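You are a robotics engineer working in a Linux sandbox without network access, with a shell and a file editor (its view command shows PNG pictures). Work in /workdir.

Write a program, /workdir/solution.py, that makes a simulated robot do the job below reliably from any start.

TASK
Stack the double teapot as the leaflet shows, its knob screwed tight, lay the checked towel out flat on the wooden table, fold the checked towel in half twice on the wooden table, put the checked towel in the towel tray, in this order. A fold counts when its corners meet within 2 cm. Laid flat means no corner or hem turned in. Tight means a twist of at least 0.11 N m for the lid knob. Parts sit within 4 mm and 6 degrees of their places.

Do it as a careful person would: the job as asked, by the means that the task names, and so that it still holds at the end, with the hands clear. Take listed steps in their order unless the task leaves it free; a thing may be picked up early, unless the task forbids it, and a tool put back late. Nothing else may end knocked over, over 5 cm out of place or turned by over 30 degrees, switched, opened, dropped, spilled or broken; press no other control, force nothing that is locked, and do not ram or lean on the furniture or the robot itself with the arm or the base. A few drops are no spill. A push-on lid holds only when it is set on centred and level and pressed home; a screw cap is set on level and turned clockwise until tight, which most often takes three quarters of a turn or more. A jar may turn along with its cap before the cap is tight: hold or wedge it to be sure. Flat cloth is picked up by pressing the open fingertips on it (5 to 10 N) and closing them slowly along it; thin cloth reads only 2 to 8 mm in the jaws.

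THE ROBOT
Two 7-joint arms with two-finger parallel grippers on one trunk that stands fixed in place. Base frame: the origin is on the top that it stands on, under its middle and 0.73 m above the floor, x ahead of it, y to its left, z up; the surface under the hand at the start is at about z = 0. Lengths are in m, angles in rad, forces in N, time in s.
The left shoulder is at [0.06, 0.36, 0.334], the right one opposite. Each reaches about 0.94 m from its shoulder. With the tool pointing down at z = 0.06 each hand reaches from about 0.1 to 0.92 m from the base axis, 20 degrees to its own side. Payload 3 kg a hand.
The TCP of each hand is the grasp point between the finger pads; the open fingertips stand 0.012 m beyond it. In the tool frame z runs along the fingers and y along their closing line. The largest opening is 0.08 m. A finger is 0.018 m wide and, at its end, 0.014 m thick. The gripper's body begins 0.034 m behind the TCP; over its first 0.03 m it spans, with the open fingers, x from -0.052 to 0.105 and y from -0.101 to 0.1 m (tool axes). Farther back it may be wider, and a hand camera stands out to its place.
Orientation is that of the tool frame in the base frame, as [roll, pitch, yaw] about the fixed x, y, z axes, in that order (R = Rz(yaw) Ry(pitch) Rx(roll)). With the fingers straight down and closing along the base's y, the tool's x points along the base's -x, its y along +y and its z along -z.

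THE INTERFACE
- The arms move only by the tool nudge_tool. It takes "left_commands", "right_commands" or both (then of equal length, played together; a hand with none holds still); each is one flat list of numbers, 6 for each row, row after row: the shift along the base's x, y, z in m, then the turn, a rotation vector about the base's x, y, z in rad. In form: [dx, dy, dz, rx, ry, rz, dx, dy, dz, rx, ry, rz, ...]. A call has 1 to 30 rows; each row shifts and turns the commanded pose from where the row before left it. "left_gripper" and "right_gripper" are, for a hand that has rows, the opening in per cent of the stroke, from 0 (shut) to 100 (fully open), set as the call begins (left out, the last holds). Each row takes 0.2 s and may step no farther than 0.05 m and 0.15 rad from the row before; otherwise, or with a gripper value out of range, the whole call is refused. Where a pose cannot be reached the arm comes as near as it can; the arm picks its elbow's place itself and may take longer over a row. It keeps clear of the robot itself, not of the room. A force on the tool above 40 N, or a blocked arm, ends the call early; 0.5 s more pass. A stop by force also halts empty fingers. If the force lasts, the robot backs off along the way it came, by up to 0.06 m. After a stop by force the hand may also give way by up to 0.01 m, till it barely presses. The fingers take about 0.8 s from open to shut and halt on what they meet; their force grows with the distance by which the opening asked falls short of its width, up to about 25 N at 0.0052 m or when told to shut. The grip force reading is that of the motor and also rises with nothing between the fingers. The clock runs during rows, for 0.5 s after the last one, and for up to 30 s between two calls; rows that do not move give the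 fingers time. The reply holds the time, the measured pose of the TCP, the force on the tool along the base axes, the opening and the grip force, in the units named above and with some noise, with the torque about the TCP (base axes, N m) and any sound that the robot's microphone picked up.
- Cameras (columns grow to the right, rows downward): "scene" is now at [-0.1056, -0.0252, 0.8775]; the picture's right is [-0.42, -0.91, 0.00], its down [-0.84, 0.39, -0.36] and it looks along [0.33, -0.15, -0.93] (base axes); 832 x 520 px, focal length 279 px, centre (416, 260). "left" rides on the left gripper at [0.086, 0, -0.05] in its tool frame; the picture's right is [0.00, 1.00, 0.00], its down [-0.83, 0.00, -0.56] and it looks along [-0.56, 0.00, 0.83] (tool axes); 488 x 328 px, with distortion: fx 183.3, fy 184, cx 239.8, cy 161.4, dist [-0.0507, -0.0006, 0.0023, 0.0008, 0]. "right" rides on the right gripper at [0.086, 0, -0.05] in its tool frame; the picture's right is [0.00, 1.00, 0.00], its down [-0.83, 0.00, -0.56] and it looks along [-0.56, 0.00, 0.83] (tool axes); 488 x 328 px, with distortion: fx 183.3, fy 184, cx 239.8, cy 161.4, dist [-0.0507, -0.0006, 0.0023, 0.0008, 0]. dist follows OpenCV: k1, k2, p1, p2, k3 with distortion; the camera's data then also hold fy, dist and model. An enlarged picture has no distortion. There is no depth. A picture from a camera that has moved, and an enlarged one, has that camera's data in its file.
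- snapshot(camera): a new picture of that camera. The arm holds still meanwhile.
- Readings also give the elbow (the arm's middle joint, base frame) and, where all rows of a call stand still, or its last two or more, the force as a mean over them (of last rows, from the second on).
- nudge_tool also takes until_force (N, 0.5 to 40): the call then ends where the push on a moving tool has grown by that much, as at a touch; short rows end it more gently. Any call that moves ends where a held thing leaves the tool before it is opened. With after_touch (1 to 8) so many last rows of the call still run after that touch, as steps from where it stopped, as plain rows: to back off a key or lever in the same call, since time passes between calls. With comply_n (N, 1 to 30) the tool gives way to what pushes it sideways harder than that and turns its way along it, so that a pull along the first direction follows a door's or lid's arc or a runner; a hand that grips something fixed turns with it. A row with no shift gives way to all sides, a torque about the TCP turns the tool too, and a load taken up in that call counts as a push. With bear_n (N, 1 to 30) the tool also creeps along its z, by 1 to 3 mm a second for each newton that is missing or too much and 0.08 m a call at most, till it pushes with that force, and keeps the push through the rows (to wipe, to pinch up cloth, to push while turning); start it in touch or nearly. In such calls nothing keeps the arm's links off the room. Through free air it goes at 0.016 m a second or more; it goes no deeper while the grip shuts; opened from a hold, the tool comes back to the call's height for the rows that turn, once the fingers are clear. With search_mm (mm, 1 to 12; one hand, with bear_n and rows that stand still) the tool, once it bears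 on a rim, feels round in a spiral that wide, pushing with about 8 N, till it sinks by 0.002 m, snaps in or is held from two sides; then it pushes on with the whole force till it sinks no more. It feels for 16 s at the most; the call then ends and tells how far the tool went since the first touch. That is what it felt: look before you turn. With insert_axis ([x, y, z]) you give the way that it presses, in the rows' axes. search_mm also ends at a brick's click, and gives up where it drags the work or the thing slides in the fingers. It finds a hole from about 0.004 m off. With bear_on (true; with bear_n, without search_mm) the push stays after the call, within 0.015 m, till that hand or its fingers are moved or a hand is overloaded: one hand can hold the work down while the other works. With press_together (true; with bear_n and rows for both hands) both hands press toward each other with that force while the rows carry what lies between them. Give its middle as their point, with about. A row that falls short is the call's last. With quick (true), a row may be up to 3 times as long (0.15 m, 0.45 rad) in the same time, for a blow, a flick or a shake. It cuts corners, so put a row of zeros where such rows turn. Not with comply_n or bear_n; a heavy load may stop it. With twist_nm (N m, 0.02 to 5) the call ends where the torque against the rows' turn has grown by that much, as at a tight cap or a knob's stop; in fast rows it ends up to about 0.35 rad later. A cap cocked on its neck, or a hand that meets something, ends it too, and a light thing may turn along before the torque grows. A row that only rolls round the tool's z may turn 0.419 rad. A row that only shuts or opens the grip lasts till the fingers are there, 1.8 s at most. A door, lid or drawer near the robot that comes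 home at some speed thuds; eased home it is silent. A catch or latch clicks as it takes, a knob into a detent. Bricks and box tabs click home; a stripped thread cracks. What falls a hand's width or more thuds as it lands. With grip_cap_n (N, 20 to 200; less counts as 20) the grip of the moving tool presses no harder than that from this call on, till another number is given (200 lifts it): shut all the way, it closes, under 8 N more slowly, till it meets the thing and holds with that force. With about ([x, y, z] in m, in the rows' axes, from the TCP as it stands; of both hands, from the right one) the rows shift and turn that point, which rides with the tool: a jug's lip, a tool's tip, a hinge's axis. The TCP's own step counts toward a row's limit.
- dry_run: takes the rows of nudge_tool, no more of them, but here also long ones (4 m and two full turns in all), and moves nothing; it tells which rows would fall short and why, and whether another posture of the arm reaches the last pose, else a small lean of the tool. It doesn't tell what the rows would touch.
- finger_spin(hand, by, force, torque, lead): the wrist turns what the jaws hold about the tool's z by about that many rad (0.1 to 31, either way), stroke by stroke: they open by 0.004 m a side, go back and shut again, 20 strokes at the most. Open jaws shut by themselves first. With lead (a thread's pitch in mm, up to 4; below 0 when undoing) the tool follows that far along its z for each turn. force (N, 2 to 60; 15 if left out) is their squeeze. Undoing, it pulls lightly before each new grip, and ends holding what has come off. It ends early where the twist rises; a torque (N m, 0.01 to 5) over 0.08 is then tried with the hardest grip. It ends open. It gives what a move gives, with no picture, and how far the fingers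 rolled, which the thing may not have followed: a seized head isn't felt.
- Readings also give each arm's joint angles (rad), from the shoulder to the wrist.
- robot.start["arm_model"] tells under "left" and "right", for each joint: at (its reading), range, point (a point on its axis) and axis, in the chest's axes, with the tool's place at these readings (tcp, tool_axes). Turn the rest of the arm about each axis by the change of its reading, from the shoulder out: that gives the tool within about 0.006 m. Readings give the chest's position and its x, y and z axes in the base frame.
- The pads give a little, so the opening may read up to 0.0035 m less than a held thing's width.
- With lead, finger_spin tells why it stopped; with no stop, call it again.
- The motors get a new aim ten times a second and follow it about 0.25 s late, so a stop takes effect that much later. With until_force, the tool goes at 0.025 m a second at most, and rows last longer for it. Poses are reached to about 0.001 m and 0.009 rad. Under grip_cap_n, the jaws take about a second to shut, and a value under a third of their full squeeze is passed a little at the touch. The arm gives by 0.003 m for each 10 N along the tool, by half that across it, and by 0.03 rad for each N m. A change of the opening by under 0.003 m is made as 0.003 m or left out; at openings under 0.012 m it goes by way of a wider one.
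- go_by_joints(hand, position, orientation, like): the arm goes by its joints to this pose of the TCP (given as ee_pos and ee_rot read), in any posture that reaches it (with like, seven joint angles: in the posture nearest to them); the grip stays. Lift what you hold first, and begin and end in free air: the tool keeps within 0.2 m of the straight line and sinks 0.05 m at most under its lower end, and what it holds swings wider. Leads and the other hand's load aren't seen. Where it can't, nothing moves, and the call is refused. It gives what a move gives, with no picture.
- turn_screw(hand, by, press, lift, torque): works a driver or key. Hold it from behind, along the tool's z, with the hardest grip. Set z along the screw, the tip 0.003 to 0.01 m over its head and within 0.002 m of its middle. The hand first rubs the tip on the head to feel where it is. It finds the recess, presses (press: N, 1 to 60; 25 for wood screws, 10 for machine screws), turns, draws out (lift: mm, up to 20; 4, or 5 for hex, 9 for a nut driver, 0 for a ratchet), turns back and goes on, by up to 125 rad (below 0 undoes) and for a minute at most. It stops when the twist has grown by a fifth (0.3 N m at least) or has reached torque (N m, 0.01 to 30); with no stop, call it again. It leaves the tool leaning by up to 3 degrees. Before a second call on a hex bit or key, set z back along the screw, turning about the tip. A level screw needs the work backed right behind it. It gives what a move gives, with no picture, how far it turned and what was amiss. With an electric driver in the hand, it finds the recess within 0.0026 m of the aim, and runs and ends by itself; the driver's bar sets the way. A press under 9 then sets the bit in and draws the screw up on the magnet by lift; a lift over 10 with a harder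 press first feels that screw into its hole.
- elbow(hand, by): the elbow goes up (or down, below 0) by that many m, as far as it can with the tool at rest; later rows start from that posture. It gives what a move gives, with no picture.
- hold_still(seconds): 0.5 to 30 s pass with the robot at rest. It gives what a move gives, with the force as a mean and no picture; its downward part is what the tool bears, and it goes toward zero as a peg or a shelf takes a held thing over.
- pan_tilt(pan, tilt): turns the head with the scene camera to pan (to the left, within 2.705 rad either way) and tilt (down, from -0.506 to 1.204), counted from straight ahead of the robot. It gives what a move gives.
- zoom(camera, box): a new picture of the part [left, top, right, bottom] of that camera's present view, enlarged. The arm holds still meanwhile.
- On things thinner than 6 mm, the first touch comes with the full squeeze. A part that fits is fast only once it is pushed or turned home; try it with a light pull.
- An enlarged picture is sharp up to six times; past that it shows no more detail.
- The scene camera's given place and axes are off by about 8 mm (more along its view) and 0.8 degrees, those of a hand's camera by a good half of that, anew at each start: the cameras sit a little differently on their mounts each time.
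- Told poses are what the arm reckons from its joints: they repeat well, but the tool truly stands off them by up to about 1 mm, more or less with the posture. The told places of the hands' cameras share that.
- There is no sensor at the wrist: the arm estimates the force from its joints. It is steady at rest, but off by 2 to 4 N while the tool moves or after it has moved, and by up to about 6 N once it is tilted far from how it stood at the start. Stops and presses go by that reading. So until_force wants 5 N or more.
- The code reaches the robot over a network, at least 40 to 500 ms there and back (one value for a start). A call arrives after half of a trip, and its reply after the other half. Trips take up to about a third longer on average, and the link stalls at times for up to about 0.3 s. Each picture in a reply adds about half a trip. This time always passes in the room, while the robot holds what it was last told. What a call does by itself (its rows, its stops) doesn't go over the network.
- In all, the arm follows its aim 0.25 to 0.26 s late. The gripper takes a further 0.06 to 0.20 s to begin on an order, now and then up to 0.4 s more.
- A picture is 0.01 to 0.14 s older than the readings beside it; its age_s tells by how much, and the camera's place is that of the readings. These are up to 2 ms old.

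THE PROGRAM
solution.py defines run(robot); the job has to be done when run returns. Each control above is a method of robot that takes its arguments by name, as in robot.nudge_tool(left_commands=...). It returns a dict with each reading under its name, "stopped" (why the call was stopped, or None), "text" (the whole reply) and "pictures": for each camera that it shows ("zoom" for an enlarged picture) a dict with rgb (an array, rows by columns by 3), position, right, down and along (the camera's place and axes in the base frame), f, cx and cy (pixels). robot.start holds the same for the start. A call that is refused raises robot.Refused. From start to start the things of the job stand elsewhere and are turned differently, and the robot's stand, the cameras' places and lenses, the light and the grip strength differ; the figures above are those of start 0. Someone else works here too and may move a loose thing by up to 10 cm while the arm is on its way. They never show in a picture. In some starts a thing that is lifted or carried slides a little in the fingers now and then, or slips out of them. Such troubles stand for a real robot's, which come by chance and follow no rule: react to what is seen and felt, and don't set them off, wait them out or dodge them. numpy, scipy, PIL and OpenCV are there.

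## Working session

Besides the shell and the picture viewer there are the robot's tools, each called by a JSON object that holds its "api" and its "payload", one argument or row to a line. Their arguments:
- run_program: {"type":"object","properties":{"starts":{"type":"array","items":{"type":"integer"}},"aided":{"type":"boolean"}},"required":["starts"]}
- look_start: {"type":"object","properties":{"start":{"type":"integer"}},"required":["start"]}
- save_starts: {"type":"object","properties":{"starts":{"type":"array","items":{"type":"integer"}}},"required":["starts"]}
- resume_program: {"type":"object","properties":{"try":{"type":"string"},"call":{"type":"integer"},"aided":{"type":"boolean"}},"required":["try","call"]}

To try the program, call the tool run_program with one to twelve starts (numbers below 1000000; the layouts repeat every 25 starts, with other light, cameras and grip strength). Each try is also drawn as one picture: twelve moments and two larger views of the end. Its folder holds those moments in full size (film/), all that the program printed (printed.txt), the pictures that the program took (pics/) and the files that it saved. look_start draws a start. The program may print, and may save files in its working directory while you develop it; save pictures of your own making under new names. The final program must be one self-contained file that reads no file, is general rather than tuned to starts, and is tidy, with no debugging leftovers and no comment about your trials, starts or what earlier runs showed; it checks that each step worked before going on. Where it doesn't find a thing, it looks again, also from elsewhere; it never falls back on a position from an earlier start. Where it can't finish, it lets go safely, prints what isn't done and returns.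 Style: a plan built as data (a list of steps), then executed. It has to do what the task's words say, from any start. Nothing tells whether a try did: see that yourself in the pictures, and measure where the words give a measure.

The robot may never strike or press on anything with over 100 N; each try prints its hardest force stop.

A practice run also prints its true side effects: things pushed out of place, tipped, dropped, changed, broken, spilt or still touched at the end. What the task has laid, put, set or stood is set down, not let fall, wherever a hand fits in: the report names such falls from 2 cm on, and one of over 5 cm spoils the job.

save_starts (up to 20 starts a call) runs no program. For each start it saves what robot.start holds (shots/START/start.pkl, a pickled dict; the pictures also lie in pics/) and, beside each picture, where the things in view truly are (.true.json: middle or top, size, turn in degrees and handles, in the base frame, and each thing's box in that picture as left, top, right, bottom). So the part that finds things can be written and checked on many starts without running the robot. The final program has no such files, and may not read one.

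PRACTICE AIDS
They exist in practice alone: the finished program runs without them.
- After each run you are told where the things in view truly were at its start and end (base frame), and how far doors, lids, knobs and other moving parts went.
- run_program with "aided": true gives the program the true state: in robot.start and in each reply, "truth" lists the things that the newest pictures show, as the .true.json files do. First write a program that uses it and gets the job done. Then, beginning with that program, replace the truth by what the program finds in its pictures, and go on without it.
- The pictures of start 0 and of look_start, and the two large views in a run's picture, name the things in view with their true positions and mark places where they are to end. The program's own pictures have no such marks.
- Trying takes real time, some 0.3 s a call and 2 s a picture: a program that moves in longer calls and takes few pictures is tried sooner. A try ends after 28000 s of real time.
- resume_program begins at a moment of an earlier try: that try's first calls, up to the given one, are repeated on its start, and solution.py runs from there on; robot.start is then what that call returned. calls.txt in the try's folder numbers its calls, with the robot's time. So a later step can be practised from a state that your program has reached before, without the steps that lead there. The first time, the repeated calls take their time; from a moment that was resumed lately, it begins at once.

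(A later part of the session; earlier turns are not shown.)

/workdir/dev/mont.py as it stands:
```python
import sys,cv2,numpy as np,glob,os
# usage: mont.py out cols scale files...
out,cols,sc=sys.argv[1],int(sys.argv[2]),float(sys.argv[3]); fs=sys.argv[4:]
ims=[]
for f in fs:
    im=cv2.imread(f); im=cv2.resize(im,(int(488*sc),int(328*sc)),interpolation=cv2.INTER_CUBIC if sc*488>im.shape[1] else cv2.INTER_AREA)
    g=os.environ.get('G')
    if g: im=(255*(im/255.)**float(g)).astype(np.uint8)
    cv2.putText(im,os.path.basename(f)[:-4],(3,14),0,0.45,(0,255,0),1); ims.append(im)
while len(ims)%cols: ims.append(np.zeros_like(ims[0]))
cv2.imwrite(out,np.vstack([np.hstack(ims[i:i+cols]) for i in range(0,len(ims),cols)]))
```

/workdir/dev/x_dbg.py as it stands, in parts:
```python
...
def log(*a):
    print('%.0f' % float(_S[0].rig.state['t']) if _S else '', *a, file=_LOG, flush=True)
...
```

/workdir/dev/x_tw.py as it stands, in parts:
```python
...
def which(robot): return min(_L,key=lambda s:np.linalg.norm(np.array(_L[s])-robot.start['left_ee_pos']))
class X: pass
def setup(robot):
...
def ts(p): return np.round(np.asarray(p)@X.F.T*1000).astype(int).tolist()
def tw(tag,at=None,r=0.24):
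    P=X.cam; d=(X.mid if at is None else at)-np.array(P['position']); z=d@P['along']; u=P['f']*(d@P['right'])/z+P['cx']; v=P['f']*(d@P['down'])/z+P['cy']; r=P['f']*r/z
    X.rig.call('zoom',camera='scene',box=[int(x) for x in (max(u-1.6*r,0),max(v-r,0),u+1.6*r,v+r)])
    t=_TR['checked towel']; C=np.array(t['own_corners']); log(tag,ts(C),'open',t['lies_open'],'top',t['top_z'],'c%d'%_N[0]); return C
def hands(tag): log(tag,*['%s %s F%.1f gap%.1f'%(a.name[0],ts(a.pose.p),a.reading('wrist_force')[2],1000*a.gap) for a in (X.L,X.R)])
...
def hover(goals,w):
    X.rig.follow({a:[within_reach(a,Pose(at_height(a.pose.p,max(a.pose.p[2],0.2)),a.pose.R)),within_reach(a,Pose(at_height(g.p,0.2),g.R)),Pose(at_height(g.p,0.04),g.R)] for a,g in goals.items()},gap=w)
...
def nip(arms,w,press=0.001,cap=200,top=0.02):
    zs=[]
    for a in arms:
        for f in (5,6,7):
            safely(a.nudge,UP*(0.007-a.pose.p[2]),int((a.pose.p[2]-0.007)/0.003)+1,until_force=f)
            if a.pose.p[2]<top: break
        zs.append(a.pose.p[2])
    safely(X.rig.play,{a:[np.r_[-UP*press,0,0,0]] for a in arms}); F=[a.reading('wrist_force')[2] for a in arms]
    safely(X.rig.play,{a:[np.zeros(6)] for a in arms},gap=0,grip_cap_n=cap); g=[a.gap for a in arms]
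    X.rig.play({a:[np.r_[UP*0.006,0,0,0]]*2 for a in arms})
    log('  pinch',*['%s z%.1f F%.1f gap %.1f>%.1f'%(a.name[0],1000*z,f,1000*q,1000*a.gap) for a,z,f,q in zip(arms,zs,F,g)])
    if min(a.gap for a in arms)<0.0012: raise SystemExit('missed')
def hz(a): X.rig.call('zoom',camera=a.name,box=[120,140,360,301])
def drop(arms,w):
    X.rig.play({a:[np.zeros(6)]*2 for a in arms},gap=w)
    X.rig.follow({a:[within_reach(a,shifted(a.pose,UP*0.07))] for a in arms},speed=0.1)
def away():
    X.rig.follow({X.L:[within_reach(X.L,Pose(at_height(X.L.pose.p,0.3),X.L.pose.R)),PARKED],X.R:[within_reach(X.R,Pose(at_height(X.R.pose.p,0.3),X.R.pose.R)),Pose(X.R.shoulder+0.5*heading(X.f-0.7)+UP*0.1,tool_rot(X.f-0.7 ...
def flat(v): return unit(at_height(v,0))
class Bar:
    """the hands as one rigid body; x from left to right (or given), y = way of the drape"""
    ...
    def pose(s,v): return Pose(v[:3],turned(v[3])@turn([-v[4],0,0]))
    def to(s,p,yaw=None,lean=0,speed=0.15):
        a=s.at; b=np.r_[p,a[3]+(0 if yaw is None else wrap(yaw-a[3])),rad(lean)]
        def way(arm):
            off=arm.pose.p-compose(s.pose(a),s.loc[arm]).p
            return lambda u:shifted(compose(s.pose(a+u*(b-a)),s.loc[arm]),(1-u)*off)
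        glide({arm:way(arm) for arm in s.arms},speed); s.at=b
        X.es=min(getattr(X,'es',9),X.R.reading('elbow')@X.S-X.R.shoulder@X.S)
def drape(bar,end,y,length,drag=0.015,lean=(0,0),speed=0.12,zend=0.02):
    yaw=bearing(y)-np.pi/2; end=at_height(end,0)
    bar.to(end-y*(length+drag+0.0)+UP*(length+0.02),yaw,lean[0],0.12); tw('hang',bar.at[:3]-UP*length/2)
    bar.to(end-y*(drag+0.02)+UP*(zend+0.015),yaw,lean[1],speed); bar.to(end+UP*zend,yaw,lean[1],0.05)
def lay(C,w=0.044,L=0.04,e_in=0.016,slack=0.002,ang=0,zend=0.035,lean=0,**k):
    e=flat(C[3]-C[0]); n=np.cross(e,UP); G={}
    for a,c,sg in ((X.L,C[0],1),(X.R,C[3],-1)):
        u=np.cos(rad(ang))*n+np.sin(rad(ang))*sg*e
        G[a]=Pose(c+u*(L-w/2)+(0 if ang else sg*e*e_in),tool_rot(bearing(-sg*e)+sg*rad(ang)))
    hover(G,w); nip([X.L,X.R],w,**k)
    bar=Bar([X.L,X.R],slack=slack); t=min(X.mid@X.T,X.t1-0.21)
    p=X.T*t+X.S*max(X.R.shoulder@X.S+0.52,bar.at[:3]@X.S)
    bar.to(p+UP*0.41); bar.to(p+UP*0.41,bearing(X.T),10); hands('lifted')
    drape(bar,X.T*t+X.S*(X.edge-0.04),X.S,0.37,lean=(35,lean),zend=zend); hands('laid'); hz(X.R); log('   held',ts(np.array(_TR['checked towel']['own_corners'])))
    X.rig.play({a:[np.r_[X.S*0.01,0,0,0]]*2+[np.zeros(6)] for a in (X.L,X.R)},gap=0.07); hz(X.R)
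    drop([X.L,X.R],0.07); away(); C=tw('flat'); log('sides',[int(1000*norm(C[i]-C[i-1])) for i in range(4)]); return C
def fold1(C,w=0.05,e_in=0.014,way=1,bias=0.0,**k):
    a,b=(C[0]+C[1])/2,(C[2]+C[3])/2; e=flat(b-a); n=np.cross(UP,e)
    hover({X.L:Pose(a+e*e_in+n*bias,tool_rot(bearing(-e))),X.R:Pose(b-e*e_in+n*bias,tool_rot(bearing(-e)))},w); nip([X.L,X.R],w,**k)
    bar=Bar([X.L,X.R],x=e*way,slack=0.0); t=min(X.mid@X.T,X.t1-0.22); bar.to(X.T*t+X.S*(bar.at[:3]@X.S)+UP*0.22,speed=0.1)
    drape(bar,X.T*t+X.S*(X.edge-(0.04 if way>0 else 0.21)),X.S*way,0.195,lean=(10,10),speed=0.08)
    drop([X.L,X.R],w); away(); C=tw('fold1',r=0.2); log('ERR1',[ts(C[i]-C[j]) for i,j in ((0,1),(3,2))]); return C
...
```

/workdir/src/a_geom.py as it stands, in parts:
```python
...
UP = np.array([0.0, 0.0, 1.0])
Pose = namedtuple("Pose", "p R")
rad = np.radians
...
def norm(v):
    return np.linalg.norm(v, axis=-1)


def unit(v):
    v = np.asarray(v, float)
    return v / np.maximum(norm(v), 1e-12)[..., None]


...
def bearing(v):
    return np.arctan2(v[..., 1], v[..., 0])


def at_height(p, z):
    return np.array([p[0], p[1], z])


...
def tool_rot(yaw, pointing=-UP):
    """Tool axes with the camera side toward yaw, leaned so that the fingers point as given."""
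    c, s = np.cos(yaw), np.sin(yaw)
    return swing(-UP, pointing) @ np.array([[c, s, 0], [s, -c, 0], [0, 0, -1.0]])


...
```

View /workdir/pics/m0.png

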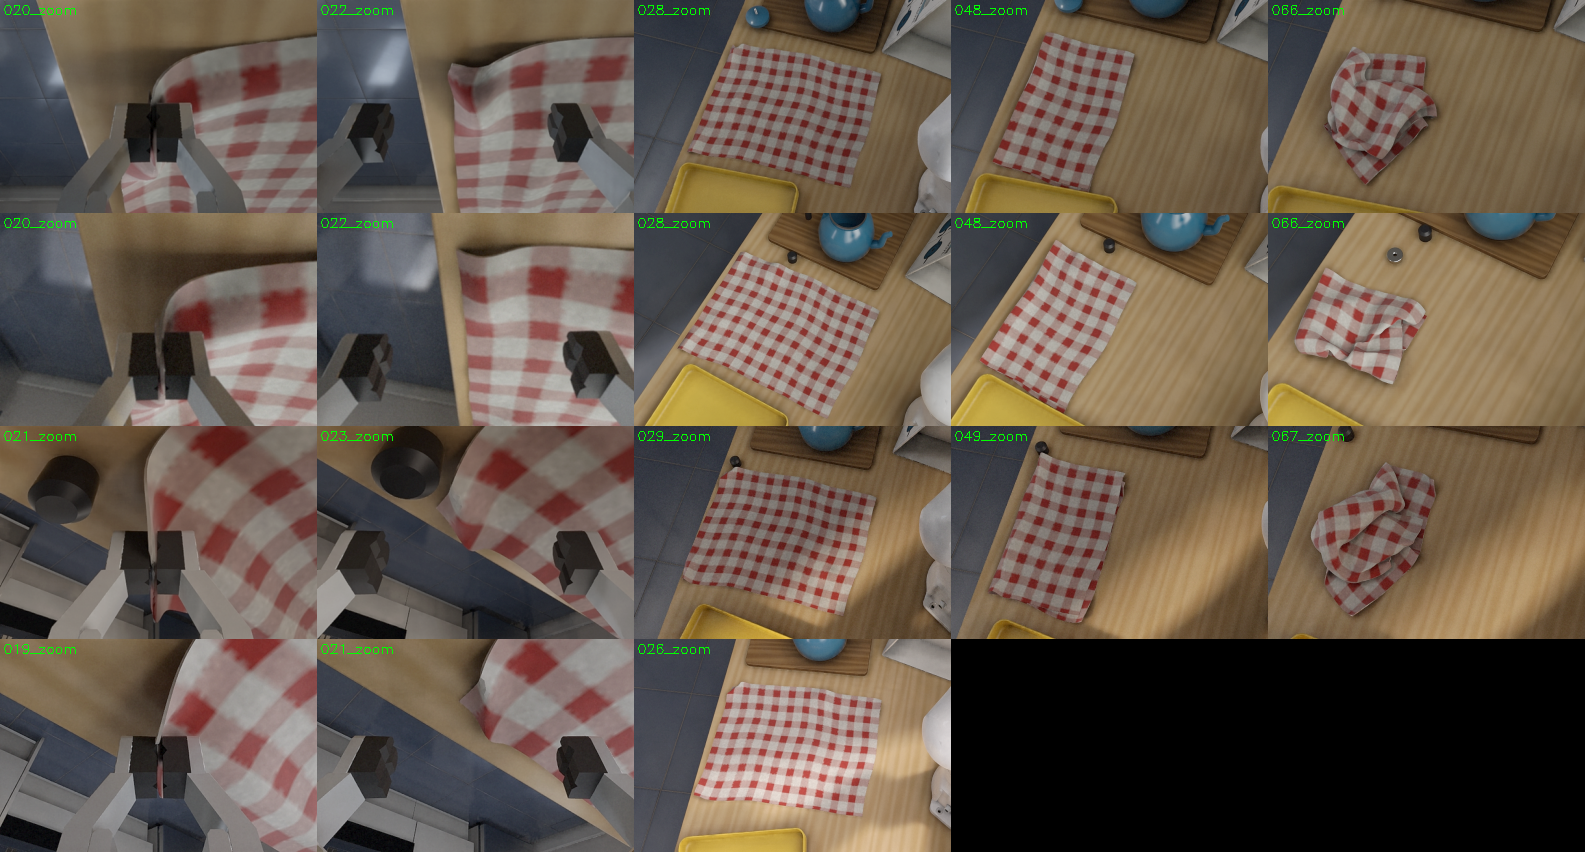

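```bash
cd /workdir && python - <<'E'
s=open('dev/x_tw.py').read()
a=s.index('def fold1(')
s=s[:a]+'''def fold1(C,w=0.05,e_in=0.014,way=1,bias=0.0,unshear=0.0,**k):
    a,b=(C[0]+C[1])/2,(C[2]+C[3])/2; e=flat(b-a); n=flat(C[0]+C[3]-C[1]-C[2]); sh=unshear*((b-a)@n)/2
    a,b=a+n*sh,b-n*sh; log('shear %.1f'%np.degrees(e@n)); e=flat(b-a)
    hover({X.L:Pose(a+e*e_in+n*bias,tool_rot(bearing(-e))),X.R:Pose(b-e*e_in+n*bias,tool_rot(bearing(-e)))},w); nip([X.L,X.R],w,**k)
    bar=Bar([X.L,X.R],x=e*way,slack=0.0); t=X.t=min((X.t0+X.t1)/2+0.005,X.t1-0.205); bar.to(X.T*t+X.S*(bar.at[:3]@X.S)+UP*0.22,speed=0.1)
    drape(bar,X.T*t+X.S*(X.edge-(0.04 if way>0 else 0.21)),X.S*way,0.195,lean=(10,0),speed=0.08,zend=0.025)
    drop([X.L,X.R],w); away(); C=tw('fold1',r=0.2); log('ERR1',[ts(C[i]-C[j]) for i,j in ((0,1),(3,2))]); return C
def spread(C): return int(1000*max(norm((a-b)[:2]) for a in C for b in C))
def fold2(C,w=0.05,ins=(0.014,0.014),lean=12,way=-1,**k):
    a,b=(C[0]+C[1])/2,(C[2]+C[3])/2; M=at_height((a+b)/2,0); K=X.T*X.t+X.S*(M@X.S+0.195); n=flat(K-M); lean=np.tan(rad(lean))
    hover({X.L:Pose(K-n*ins[0],tool_rot(bearing(n),unit(-UP-lean*n))),X.R:Pose(M+n*ins[1],tool_rot(bearing(-n),unit(-UP+lean*n)))},w); nip([X.L,X.R],w,top=0.022,**k)
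    y=X.T*way; bar=Bar([X.L,X.R],x=np.cross(flat(np.cross(n,UP))*way,UP)); bar.to(at_height(bar.at[:3],0.06),speed=0.08); hz(X.R); bar.to(at_height(bar.at[:3],0.17),speed=0.08)
    drape(bar,bar.at[:3]+y*0.09,y,0.145,lean=(0,0),speed=0.06,zend=0.028)
    drop([X.L,X.R],w); away(); C=tw('fold2',r=0.17); log('ERR2',spread(C)); return C
'''
s=s.replace("t=min(X.mid@X.T,X.t1-0.21)","t=min(X.mid@X.T+0.005,X.t1-0.205)").replace("def lay(C,w=0.044,L=0.04,e_in=0.016,slack=0.002,ang=0,zend=0.035,lean=0,","def lay(C,w=0.05,L=0.04,e_in=0.016,slack=0.002,ang=0,zend=0.045,lean=-10,")
s=s.replace("""hands('laid'); hz(X.R); log('   held',ts(np.array(_TR['checked towel']['own_corners'])))""","").replace("gap=0.07); hz(X.R)","gap=0.07)").replace("; hands('lifted')","")
s=s.replace("if a.pose.p[2]<top: break","if a.pose.p[2]<top-0.002: break")
open('dev/x_tw.py','w').write(s)
E
cat > dev/x_e.py <<'E'
def run(robot):
  try:
    setup(robot); s=which(robot); C=tw('start')
    C=lay(C)
    C=fold1(C,unshear={1:0,3:0.5,7:1,17:0.5,21:1,22:0.5}[s])
    C=fold2(C,**{1:dict(),3:dict(w=0.044),7:dict(ins=(0.014,0.006)),17:dict(press=0.0025),21:dict(w=0.056,ins=(0.02,0.02)),22:dict(ins=(0.006,0.01),press=0.002)}[s])
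  except (Trouble,SystemExit) as t: log('END',t)
E
./mk dev/x_dbg.py dev/x_tw.py dev/x_e.py
```

```text
(no output)
```

{"api": "run_program", "payload": {
  "starts": [1,3,7,17,21,22],
  "aided": true
}}

```text
start 1: the program ran to its end; ended at 118 s after 51 calls; force stops 0; side effects: none; picture: runs/034_start1/film.png
truly, at the start (base frame, m): enamel kettle middle [0.594, -0.351, 0.06], turned 45.0 degrees; enamel teapot middle [0.713, -0.506, 0.05], turned -25.0 degrees; tea strainer middle [0.798, -0.398, 0.038], turned -105.0 degrees; teapot lid middle [0.673, -0.174, 0.03], turned -22.0 degrees; knob collar middle [0.882, -0.442, 0.004], turned 75.0 degrees; lid knob middle [0.779, -0.221, 0.01], turned 25.0 degrees; checked towel middle [0.381, -0.181, 0.01], its own corners [[0.566, -0.15, 0.001], [0.346, 0.016, 0.001], [0.379, -0.189, 0.013], [0.4, -0.386, 0.002]], 60% lying open; wooden table top [0.301, -0.286, 0.0], turned 135.0 degrees; towel tray top [0.246, 0.097, 0.004], turned 139.0 degrees; teapot leaflet middle [0.485, -0.632, 0.133], turned 126.0 degrees; drying board middle [0.658, -0.375, 0.005], turned 135.0 degrees
truly, at the end (base frame, m): enamel kettle middle [0.594, -0.351, 0.06], turned 45.0 degrees; enamel teapot middle [0.713, -0.506, 0.05], turned -25.0 degrees; tea strainer middle [0.798, -0.398, 0.038], turned -105.0 degrees; teapot lid middle [0.673, -0.174, 0.03], turned -22.0 degrees; knob collar middle [0.882, -0.442, 0.004], turned 75.0 degrees; lid knob middle [0.779, -0.221, 0.01], turned 25.0 degrees; checked towel middle [0.444, -0.044, 0.005], its own corners [[0.45, -0.167, 0.001], [0.416, -0.145, 0.001], [0.422, -0.169, 0.002], [0.427, -0.154, 0.003]], 29% lying open; wooden table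 top [0.301, -0.286, 0.0], turned 135.0 degrees; towel tray top [0.246, 0.097, 0.004], turned 139.0 degrees; drying board middle [0.658, -0.375, 0.005], turned 135.0 degrees

start 3: the program ran to its end; ended at 128 s after 51 calls; force stops 0; side effects: none; picture: runs/034_start3/film.png
truly, at the start (base frame, m): enamel kettle middle [0.605, -0.349, 0.06], turned 44.0 degrees; enamel teapot middle [0.751, -0.553, 0.04], turned -140.0 degrees; tea strainer middle [0.862, -0.429, 0.028], turned 155.0 degrees; teapot lid middle [0.804, -0.262, 0.026], turned -2.0 degrees; knob collar middle [0.852, -0.325, 0.011], turned -171.0 degrees; lid knob middle [0.54, -0.245, 0.01], turned -37.0 degrees; checked towel middle [0.377, -0.12, 0.01], its own corners [[0.563, -0.093, 0.001], [0.346, 0.078, 0.001], [0.375, -0.127, 0.012], [0.392, -0.325, 0.002]], 60% lying open; wooden table top [0.301, -0.286, 0.0], turned 135.0 degrees; towel tray top [0.204, 0.082, 0.004], turned 136.0 degrees; teapot leaflet middle [0.462, -0.656, 0.133], turned 127.0 degrees
truly, at the end (base frame, m): enamel kettle middle [0.605, -0.349, 0.06], turned 44.0 degrees; enamel teapot middle [0.751, -0.553, 0.04], turned -140.0 degrees; tea strainer middle [0.862, -0.429, 0.028], turned 155.0 degrees; teapot lid middle [0.804, -0.262, 0.026], turned -2.0 degrees; knob collar middle [0.852, -0.325, 0.011], turned -171.0 degrees; lid knob middle [0.543, -0.251, 0.01], turned -36.0 degrees; checked towel middle [0.45, -0.049, 0.005], its own corners [[0.434, -0.17, 0.001], [0.417, -0.147, 0.001], [0.452, -0.175, 0.002], [0.449, -0.161, 0.003]], 28% lying open; wooden table top [0.301, -0.286, 0.0], turned 135.0 degrees; towel tray top [0.204, 0.082, 0.004], turned 136.0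 degrees; drying board middle [0.669, -0.374, 0.005], turned 134.0 degrees

start 7: the program ran to its end; ended at 119 s after 51 calls; force stops 0; side effects: none; picture: runs/034_start7/film.png
truly, at the start (base frame, m): enamel kettle middle [0.559, -0.315, 0.06], turned 45.0 degrees; enamel teapot middle [0.687, -0.496, 0.048], turned -45.0 degrees; tea strainer middle [0.789, -0.452, 0.028], turned -60.0 degrees; teapot lid middle [0.733, -0.237, 0.03], turned 41.0 degrees; knob collar middle [0.534, -0.108, 0.004], turned -45.0 degrees; lid knob middle [0.559, -0.172, 0.01], turned 62.0 degrees; checked towel middle [0.38, -0.057, 0.01], its own corners [[0.567, -0.04, 0.001], [0.365, 0.138, 0.014], [0.378, -0.066, 0.013], [0.383, -0.262, 0.002]], 60% lying open; wooden table top [0.265, -0.251, 0.0], turned 135.0 degrees; towel tray top [0.191, 0.112, 0.004], turned 135.0 degrees; teapot leaflet middle [0.475, -0.657, 0.133], turned 127.0 degrees; drying board middle [0.622, -0.339, 0.005], turned 135.0 degrees
truly, at the end (base frame, m): enamel kettle middle [0.559, -0.315, 0.06], turned 45.0 degrees; enamel teapot middle [0.687, -0.496, 0.048], turned -45.0 degrees; tea strainer middle [0.789, -0.452, 0.028], turned -60.0 degrees; teapot lid middle [0.733, -0.237, 0.03], turned 41.0 degrees; knob collar middle [0.534, -0.108, 0.004], turned -45.0 degrees; lid knob middle [0.559, -0.172, 0.01], turned 62.0 degrees; checked towel middle [0.436, -0.002, 0.013], its own corners [[0.408, 0.009, 0.002], [0.383, -0.108, 0.001], [0.394, -0.131, 0.001], [0.484, -0.1, 0.009]], 32% lying open; wooden table top [0.265, -0.251, 0.0], turned 135.0 degrees; towel tray top [0.191, 0.112, 0.004], turned 135.0 degrees; drying board middle [0.622,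 -0.339, 0.005], turned 135.0 degrees

start 17: the program ran to its end; ended at 120 s after 52 calls; force stops 1, the hardest at 40 N; side effects: none; picture: runs/034_start17/film.png
truly, at the start (base frame, m): enamel kettle middle [0.559, -0.315, 0.06], turned 45.0 degrees; enamel teapot middle [0.643, -0.446, 0.05], turned 45.0 degrees; tea strainer middle [0.81, -0.436, 0.028], turned 46.0 degrees; teapot lid middle [0.711, -0.206, 0.03], turned -113.0 degrees; knob collar middle [0.843, -0.371, 0.004], turned -67.0 degrees; lid knob middle [0.615, -0.077, 0.01], turned 43.0 degrees; checked towel middle [0.365, -0.117, 0.01], its own corners [[0.553, -0.107, 0.001], [0.354, 0.083, 0.001], [0.363, -0.124, 0.013], [0.361, -0.322, 0.002]], 59% lying open; wooden table top [0.265, -0.251, 0.0], turned 135.0 degrees; towel tray top [0.168, 0.143, 0.004], turned 126.0 degrees; teapot leaflet middle [0.456, -0.652, 0.133], turned 125.0 degrees; drying board middle [0.622, -0.339, 0.005], turned 135.0 degrees
truly, at the end (base frame, m): enamel kettle middle [0.559, -0.315, 0.06], turned 45.0 degrees; enamel teapot middle [0.643, -0.446, 0.05], turned 45.0 degrees; tea strainer middle [0.81, -0.436, 0.028], turned 46.0 degrees; teapot lid middle [0.711, -0.206, 0.03], turned -113.0 degrees; knob collar middle [0.843, -0.371, 0.004], turned -67.0 degrees; lid knob middle [0.616, -0.076, 0.01], turned 44.0 degrees; checked towel middle [0.437, -0.002, 0.01], its own corners [[0.393, -0.022, 0.001], [0.382, -0.113, 0.001], [0.397, -0.133, 0.001], [0.494, -0.067, 0.007]], 32% lying open; wooden table top [0.265, -0.251, 0.0], turned 135.0 degrees; towel tray top [0.168, 0.143, 0.004], turned 126.0 degrees; drying board middle [0.622, -0.339, 0.005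], turned 135.0 degrees

start 21: the program ran to its end; ended at 119 s after 54 calls; force stops 1, the hardest at 40 N; side effects: none; picture: runs/034_start21/film.png
truly, at the start (base frame, m): enamel kettle middle [0.558, -0.316, 0.06], turned 45.0 degrees; enamel teapot middle [0.764, -0.47, 0.04], turned 134.0 degrees; tea strainer middle [0.76, -0.289, 0.038], turned -24.0 degrees; teapot lid middle [0.846, -0.388, 0.02], turned 162.0 degrees; knob collar middle [0.508, -0.179, 0.004], turned 68.0 degrees; lid knob middle [0.67, -0.122, 0.01], turned -30.0 degrees; checked towel middle [0.385, -0.05, 0.01], its own corners [[0.572, -0.041, 0.001], [0.375, 0.15, 0.001], [0.383, -0.058, 0.013], [0.38, -0.255, 0.002]], 59% lying open; wooden table top [0.265, -0.251, 0.0], turned 135.0 degrees; towel tray top [0.165, 0.153, 0.004], turned 145.0 degrees; drying board middle [0.622, -0.339, 0.005], turned 135.0 degrees; teapot leaflet middle [0.444, -0.641, 0.133], turned 148.0 degrees
truly, at the end (base frame, m): enamel kettle middle [0.558, -0.316, 0.06], turned 45.0 degrees; enamel teapot middle [0.764, -0.47, 0.04], turned 134.0 degrees; tea strainer middle [0.76, -0.289, 0.038], turned -24.0 degrees; teapot lid middle [0.846, -0.388, 0.02], turned 162.0 degrees; knob collar middle [0.508, -0.183, 0.004], turned 70.0 degrees; lid knob middle [0.67, -0.122, 0.01], turned -30.0 degrees; checked towel middle [0.406, -0.004, 0.006], its own corners [[0.397, -0.121, 0.001], [0.373, -0.101, 0.001], [0.368, -0.128, 0.001], [0.413, -0.116, 0.006]], 30% lying open; wooden table top [0.265, -0.251, 0.0], turned 135.0 degrees; towel tray top [0.165, 0.153, 0.004], turned 145.0 degrees; drying board middle [0.622, -0.339, 0.005], turned 135.0 degrees

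start 22: the program ran to its end; ended at 16 s after 9 calls; force stops 1, the hardest at 40 N; side effects: check towel is still touched; picture: runs/034_start22/film.png
truly, at the start (base frame, m): enamel kettle middle [0.57, -0.386, 0.06], turned 46.0 degrees; enamel teapot middle [0.658, -0.515, 0.05], turned 46.0 degrees; tea strainer middle [0.864, -0.374, 0.028], turned 30.0 degrees; teapot lid middle [0.727, -0.338, 0.03], turned 136.0 degrees; knob collar middle [0.816, -0.602, 0.004], turned 1.0 degrees; lid knob middle [0.605, -0.183, 0.01], turned 104.0 degrees; checked towel middle [0.352, -0.211, 0.01], its own corners [[0.537, -0.18, 0.001], [0.318, -0.013, 0.001], [0.351, -0.219, 0.013], [0.37, -0.415, 0.002]], 60% lying open; wooden table top [0.265, -0.322, 0.0], turned 135.0 degrees; towel tray top [0.175, 0.12, 0.004], turned 137.0 degrees; teapot leaflet middle [0.481, -0.71, 0.133], turned 143.0 degrees
truly, at the end (base frame, m): enamel kettle middle [0.57, -0.386, 0.06], turned 46.0 degrees; enamel teapot middle [0.658, -0.515, 0.05], turned 46.0 degrees; tea strainer middle [0.864, -0.374, 0.028], turned 30.0 degrees; teapot lid middle [0.727, -0.338, 0.03], turned 136.0 degrees; knob collar middle [0.816, -0.602, 0.004], turned 1.0 degrees; lid knob middle [0.605, -0.183, 0.01], turned 104.0 degrees; checked towel middle [0.35, -0.213, 0.01], its own corners [[0.525, -0.174, 0.012], [0.318, -0.013, 0.001], [0.35, -0.222, 0.014], [0.359, -0.403, 0.016]], 59% lying open; wooden table top [0.265, -0.322, 0.0], turned 135.0 degrees; towel tray top [0.175, 0.12, 0.004], turned 137.0 degrees; drying board middle [0.635, -0.409, 0.005], turned 136.0 degrees; teapot leaflet middle [0.481, -0.71, 0.133], turned 143.0 degrees
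```

```bash
cd /workdir && ./lg 034 | grep -v 'start \[\|hang'; G=0.7 python dev/mont.py pics/m0.png 6 0.54 $(for s in 1 3 7 17 21 22; do ls runs/034_start$s/pics/*zoom.png | sed -n '3p;5p;6p;8p'; done | awk '{a[NR]=$0} END{for(i=1;i<=4;i++)for(j=0;j<6;j++)if(a[4*j+i]!="")print a[4*j+i]}')
```

```text
-- 034_start1
19   pinch l z13.9 F3.5 gap 2.4>2.4 r z14.8 F4.7 gap 3.2>3.2
46 flat [[233, 401, 1], [253, 8, 1], [543, 11, 1], [523, 403, 1]] open 1.0 top 0.009 c19
46 sides [290, 392, 289, 392]
46 shear -2.5
64   pinch l z14.2 F3.7 gap 3.2>3.2 r z14.8 F3.8 gap 2.8>2.8
80 fold1 [[228, 185, 3], [243, 186, 6], [535, 183, 1], [521, 187, 2]] open 0.52 top 0.018 c34
80 ERR1 [[-15, -1, -3], [-14, 4, 1]]
98   pinch l z15.9 F2.9 gap 3.2>3.2 r z17.3 F4.0 gap 10.5>10.5
118 fold2 [[436, 200, 1], [397, 192, 1], [418, 179, 2], [411, 193, 3]] open 0.29 top 0.029 c51
118 ERR2 40
-- 034_start17
14    call 7 in row 1 (right hand): the force on the tool passed its limit at 40 N (t [] [0.3605, -0.3009, 0.0143]
14   SPIKE in row 1 (right hand): the force
16   pinch l z14.1 F2.7 gap 2.6>2.6 r z14.3 F2.6 gap 2.6>2.6
44 flat [[183, 400, 1], [204, 8, 1], [496, 8, 1], [476, 395, 2]] open 1.0 top 0.015 c20
44 sides [292, 392, 292, 387]
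44 shear -3.4
63   pinch l z14.3 F3.4 gap 3.1>3.1 r z14.6 F2.7 gap 2.4>2.4
80 fold1 [[180, 187, 3], [192, 187, 5], [486, 182, 1], [474, 194, 1]] open 0.52 top 0.026 c35
80 ERR1 [[-13, 0, -2], [-13, 11, 0]]
99   pinch l z15.7 F4.9 gap 3.8>3.4 r z16.9 F15.1 gap 11.0>10.8
119 fold2 [[293, 262, 1], [350, 190, 1], [375, 187, 1], [397, 302, 7]] open 0.32 top 0.042 c52
119 ERR2 121
-- 034_start21
15    call 7 in row 1 (right hand): the force on the tool passed its limit at 40 N (t [] [0.3803, -0.2327, 0.0141]
15   SPIKE in row 1 (right hand): the force
17   pinch l z13.8 F2.8 gap 2.4>2.4 r z14.1 F3.1 gap 2.8>2.8
44 flat [[184, 403, 1], [203, 9, 1], [494, 13, 1], [477, 400, 1]] open 1.0 top 0.011 c20
44 sides [292, 394, 290, 387]
44 shear -2.6
64   pinch l z13.9 F3.4 gap 2.8>2.8 r z21.5 F2.1 gap 2.1>2.1
80 fold1 [[184, 187, 1], [190, 186, 3], [483, 186, 12], [477, 203, 11]] open 0.51 top 0.027 c37
80 ERR1 [[-6, 1, -2], [-6, 17, -1]]
99   pinch l z15.7 F2.0 gap 3.5>2.4 r z16.8 F2.4 gap 5.9>3.8
119 fold2 [[366, 195, 1], [335, 192, 1], [351, 170, 1], [374, 210, 6]] open 0.3 top 0.032 c54
119 ERR2 46
-- 034_start22
13    call 7 in row 1 (right hand): the force on the tool passed its limit at 40 N (t [] [0.3675, -0.3931, 0.0143]
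13   SPIKE in row 1 (right hand): the force
16   pinch l z14.3 F2.6 gap 2.4>2.4 r z14.4 F2.6 gap 0.9>0.9
16 END missed
-- 034_start3
18   pinch l z14.1 F1.1 gap 2.7>2.7 r z14.1 F4.3 gap 2.7>2.7
47 flat [[239, 402, 1], [260, 9, 1], [549, 11, 1], [531, 401, 1]] open 1.0 top 0.015 c19
47 sides [292, 392, 289, 390]
47 shear -2.7
66   pinch l z14.2 F1.3 gap 3.1>3.1 r z14.2 F3.6 gap 2.7>2.7
85 fold1 [[235, 185, 3], [248, 186, 4], [540, 185, 1], [528, 193, 2]] open 0.51 top 0.017 c34
85 ERR1 [[-13, -1, -1], [-11, 8, 1]]
106   pinch l z15.7 F4.0 gap 2.7>2.7 r z16.4 F2.4 gap 6.2>6.2
128 fold2 [[427, 187, 1], [399, 191, 1], [443, 196, 2], [431, 204, 3]] open 0.28 top 0.033 c51
128 ERR2 44
-- 034_start7
16   pinch l z14.2 F2.8 gap 2.3>2.3 r z13.5 F2.8 gap 2.3>2.3
44 flat [[185, 398, 1], [206, 6, 1], [496, 11, 1], [477, 400, 1]] open 1.0 top 0.01 c19
44 sides [292, 392, 289, 389]
44 shear -2.3
62   pinch l z14.5 F4.3 gap 2.9>2.9 r z13.3 F2.6 gap 2.6>2.6
79 fold1 [[180, 186, 2], [191, 185, 4], [482, 184, 1], [474, 196, 1]] open 0.52 top 0.017 c34
79 ERR1 [[-11, 1, -2], [-8, 12, 0]]
98   pinch l z16.0 F3.7 gap 3.1>3.1 r z15.5 F3.0 gap 9.6>9.6
119 fold2 [[282, 295, 2], [347, 194, 1], [371, 186, 1], [413, 272, 9]] open 0.32 top 0.042 c51
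119 ERR2 140
```

View /workdir/pics/m0.png

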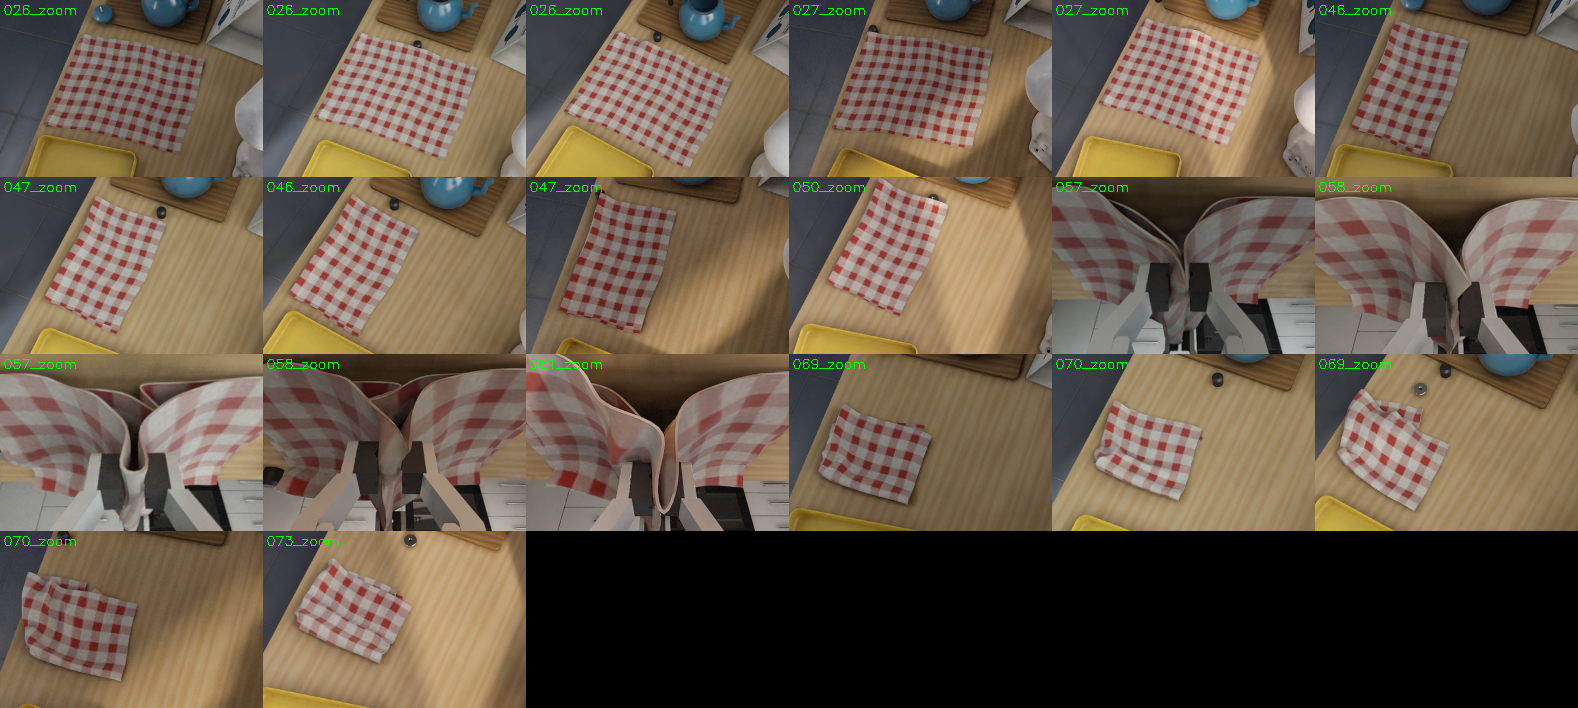

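```bash
cd /workdir; ls; wc -l src/*.py dev/*.py
```

```text
__pycache__
dev
lg
mk
pics
runs
shots
solution.py
src
start0
tab.txt
    98 src/a_geom.py
   134 src/b_arm.py
   151 src/c_view.py
    90 src/d_shapes.py
   177 src/e_fit.py
    56 src/f_table.py
    85 src/g_scene.py
   162 src/h_survey.py
   179 src/i_grasp.py
   154 src/j_teapot.py
    56 src/z_plan.py
   111 dev/base.py
    21 dev/data.py
    16 dev/draw.py
     5 dev/lib.py
    19 dev/maps.py
    53 dev/mock.py
    11 dev/mont.py
    13 dev/t1.py
    38 dev/t_cal.py
    13 dev/t_close.py
    29 dev/t_col.py
    24 dev/t_glob.py
    27 dev/t_prof.py
    31 dev/t_prof2.py
    18 dev/t_side.py
    20 dev/t_table.py
    14 dev/truth.py
    31 dev/vis.py
    52 dev/x_dbg.py
     7 dev/x_e.py
    40 dev/x_gather.py
    14 dev/x_reach.py
    26 dev/x_screw.py
    18 dev/x_stack.py
    19 dev/x_tq.py
    93 dev/x_tw.py
  2105 total
```

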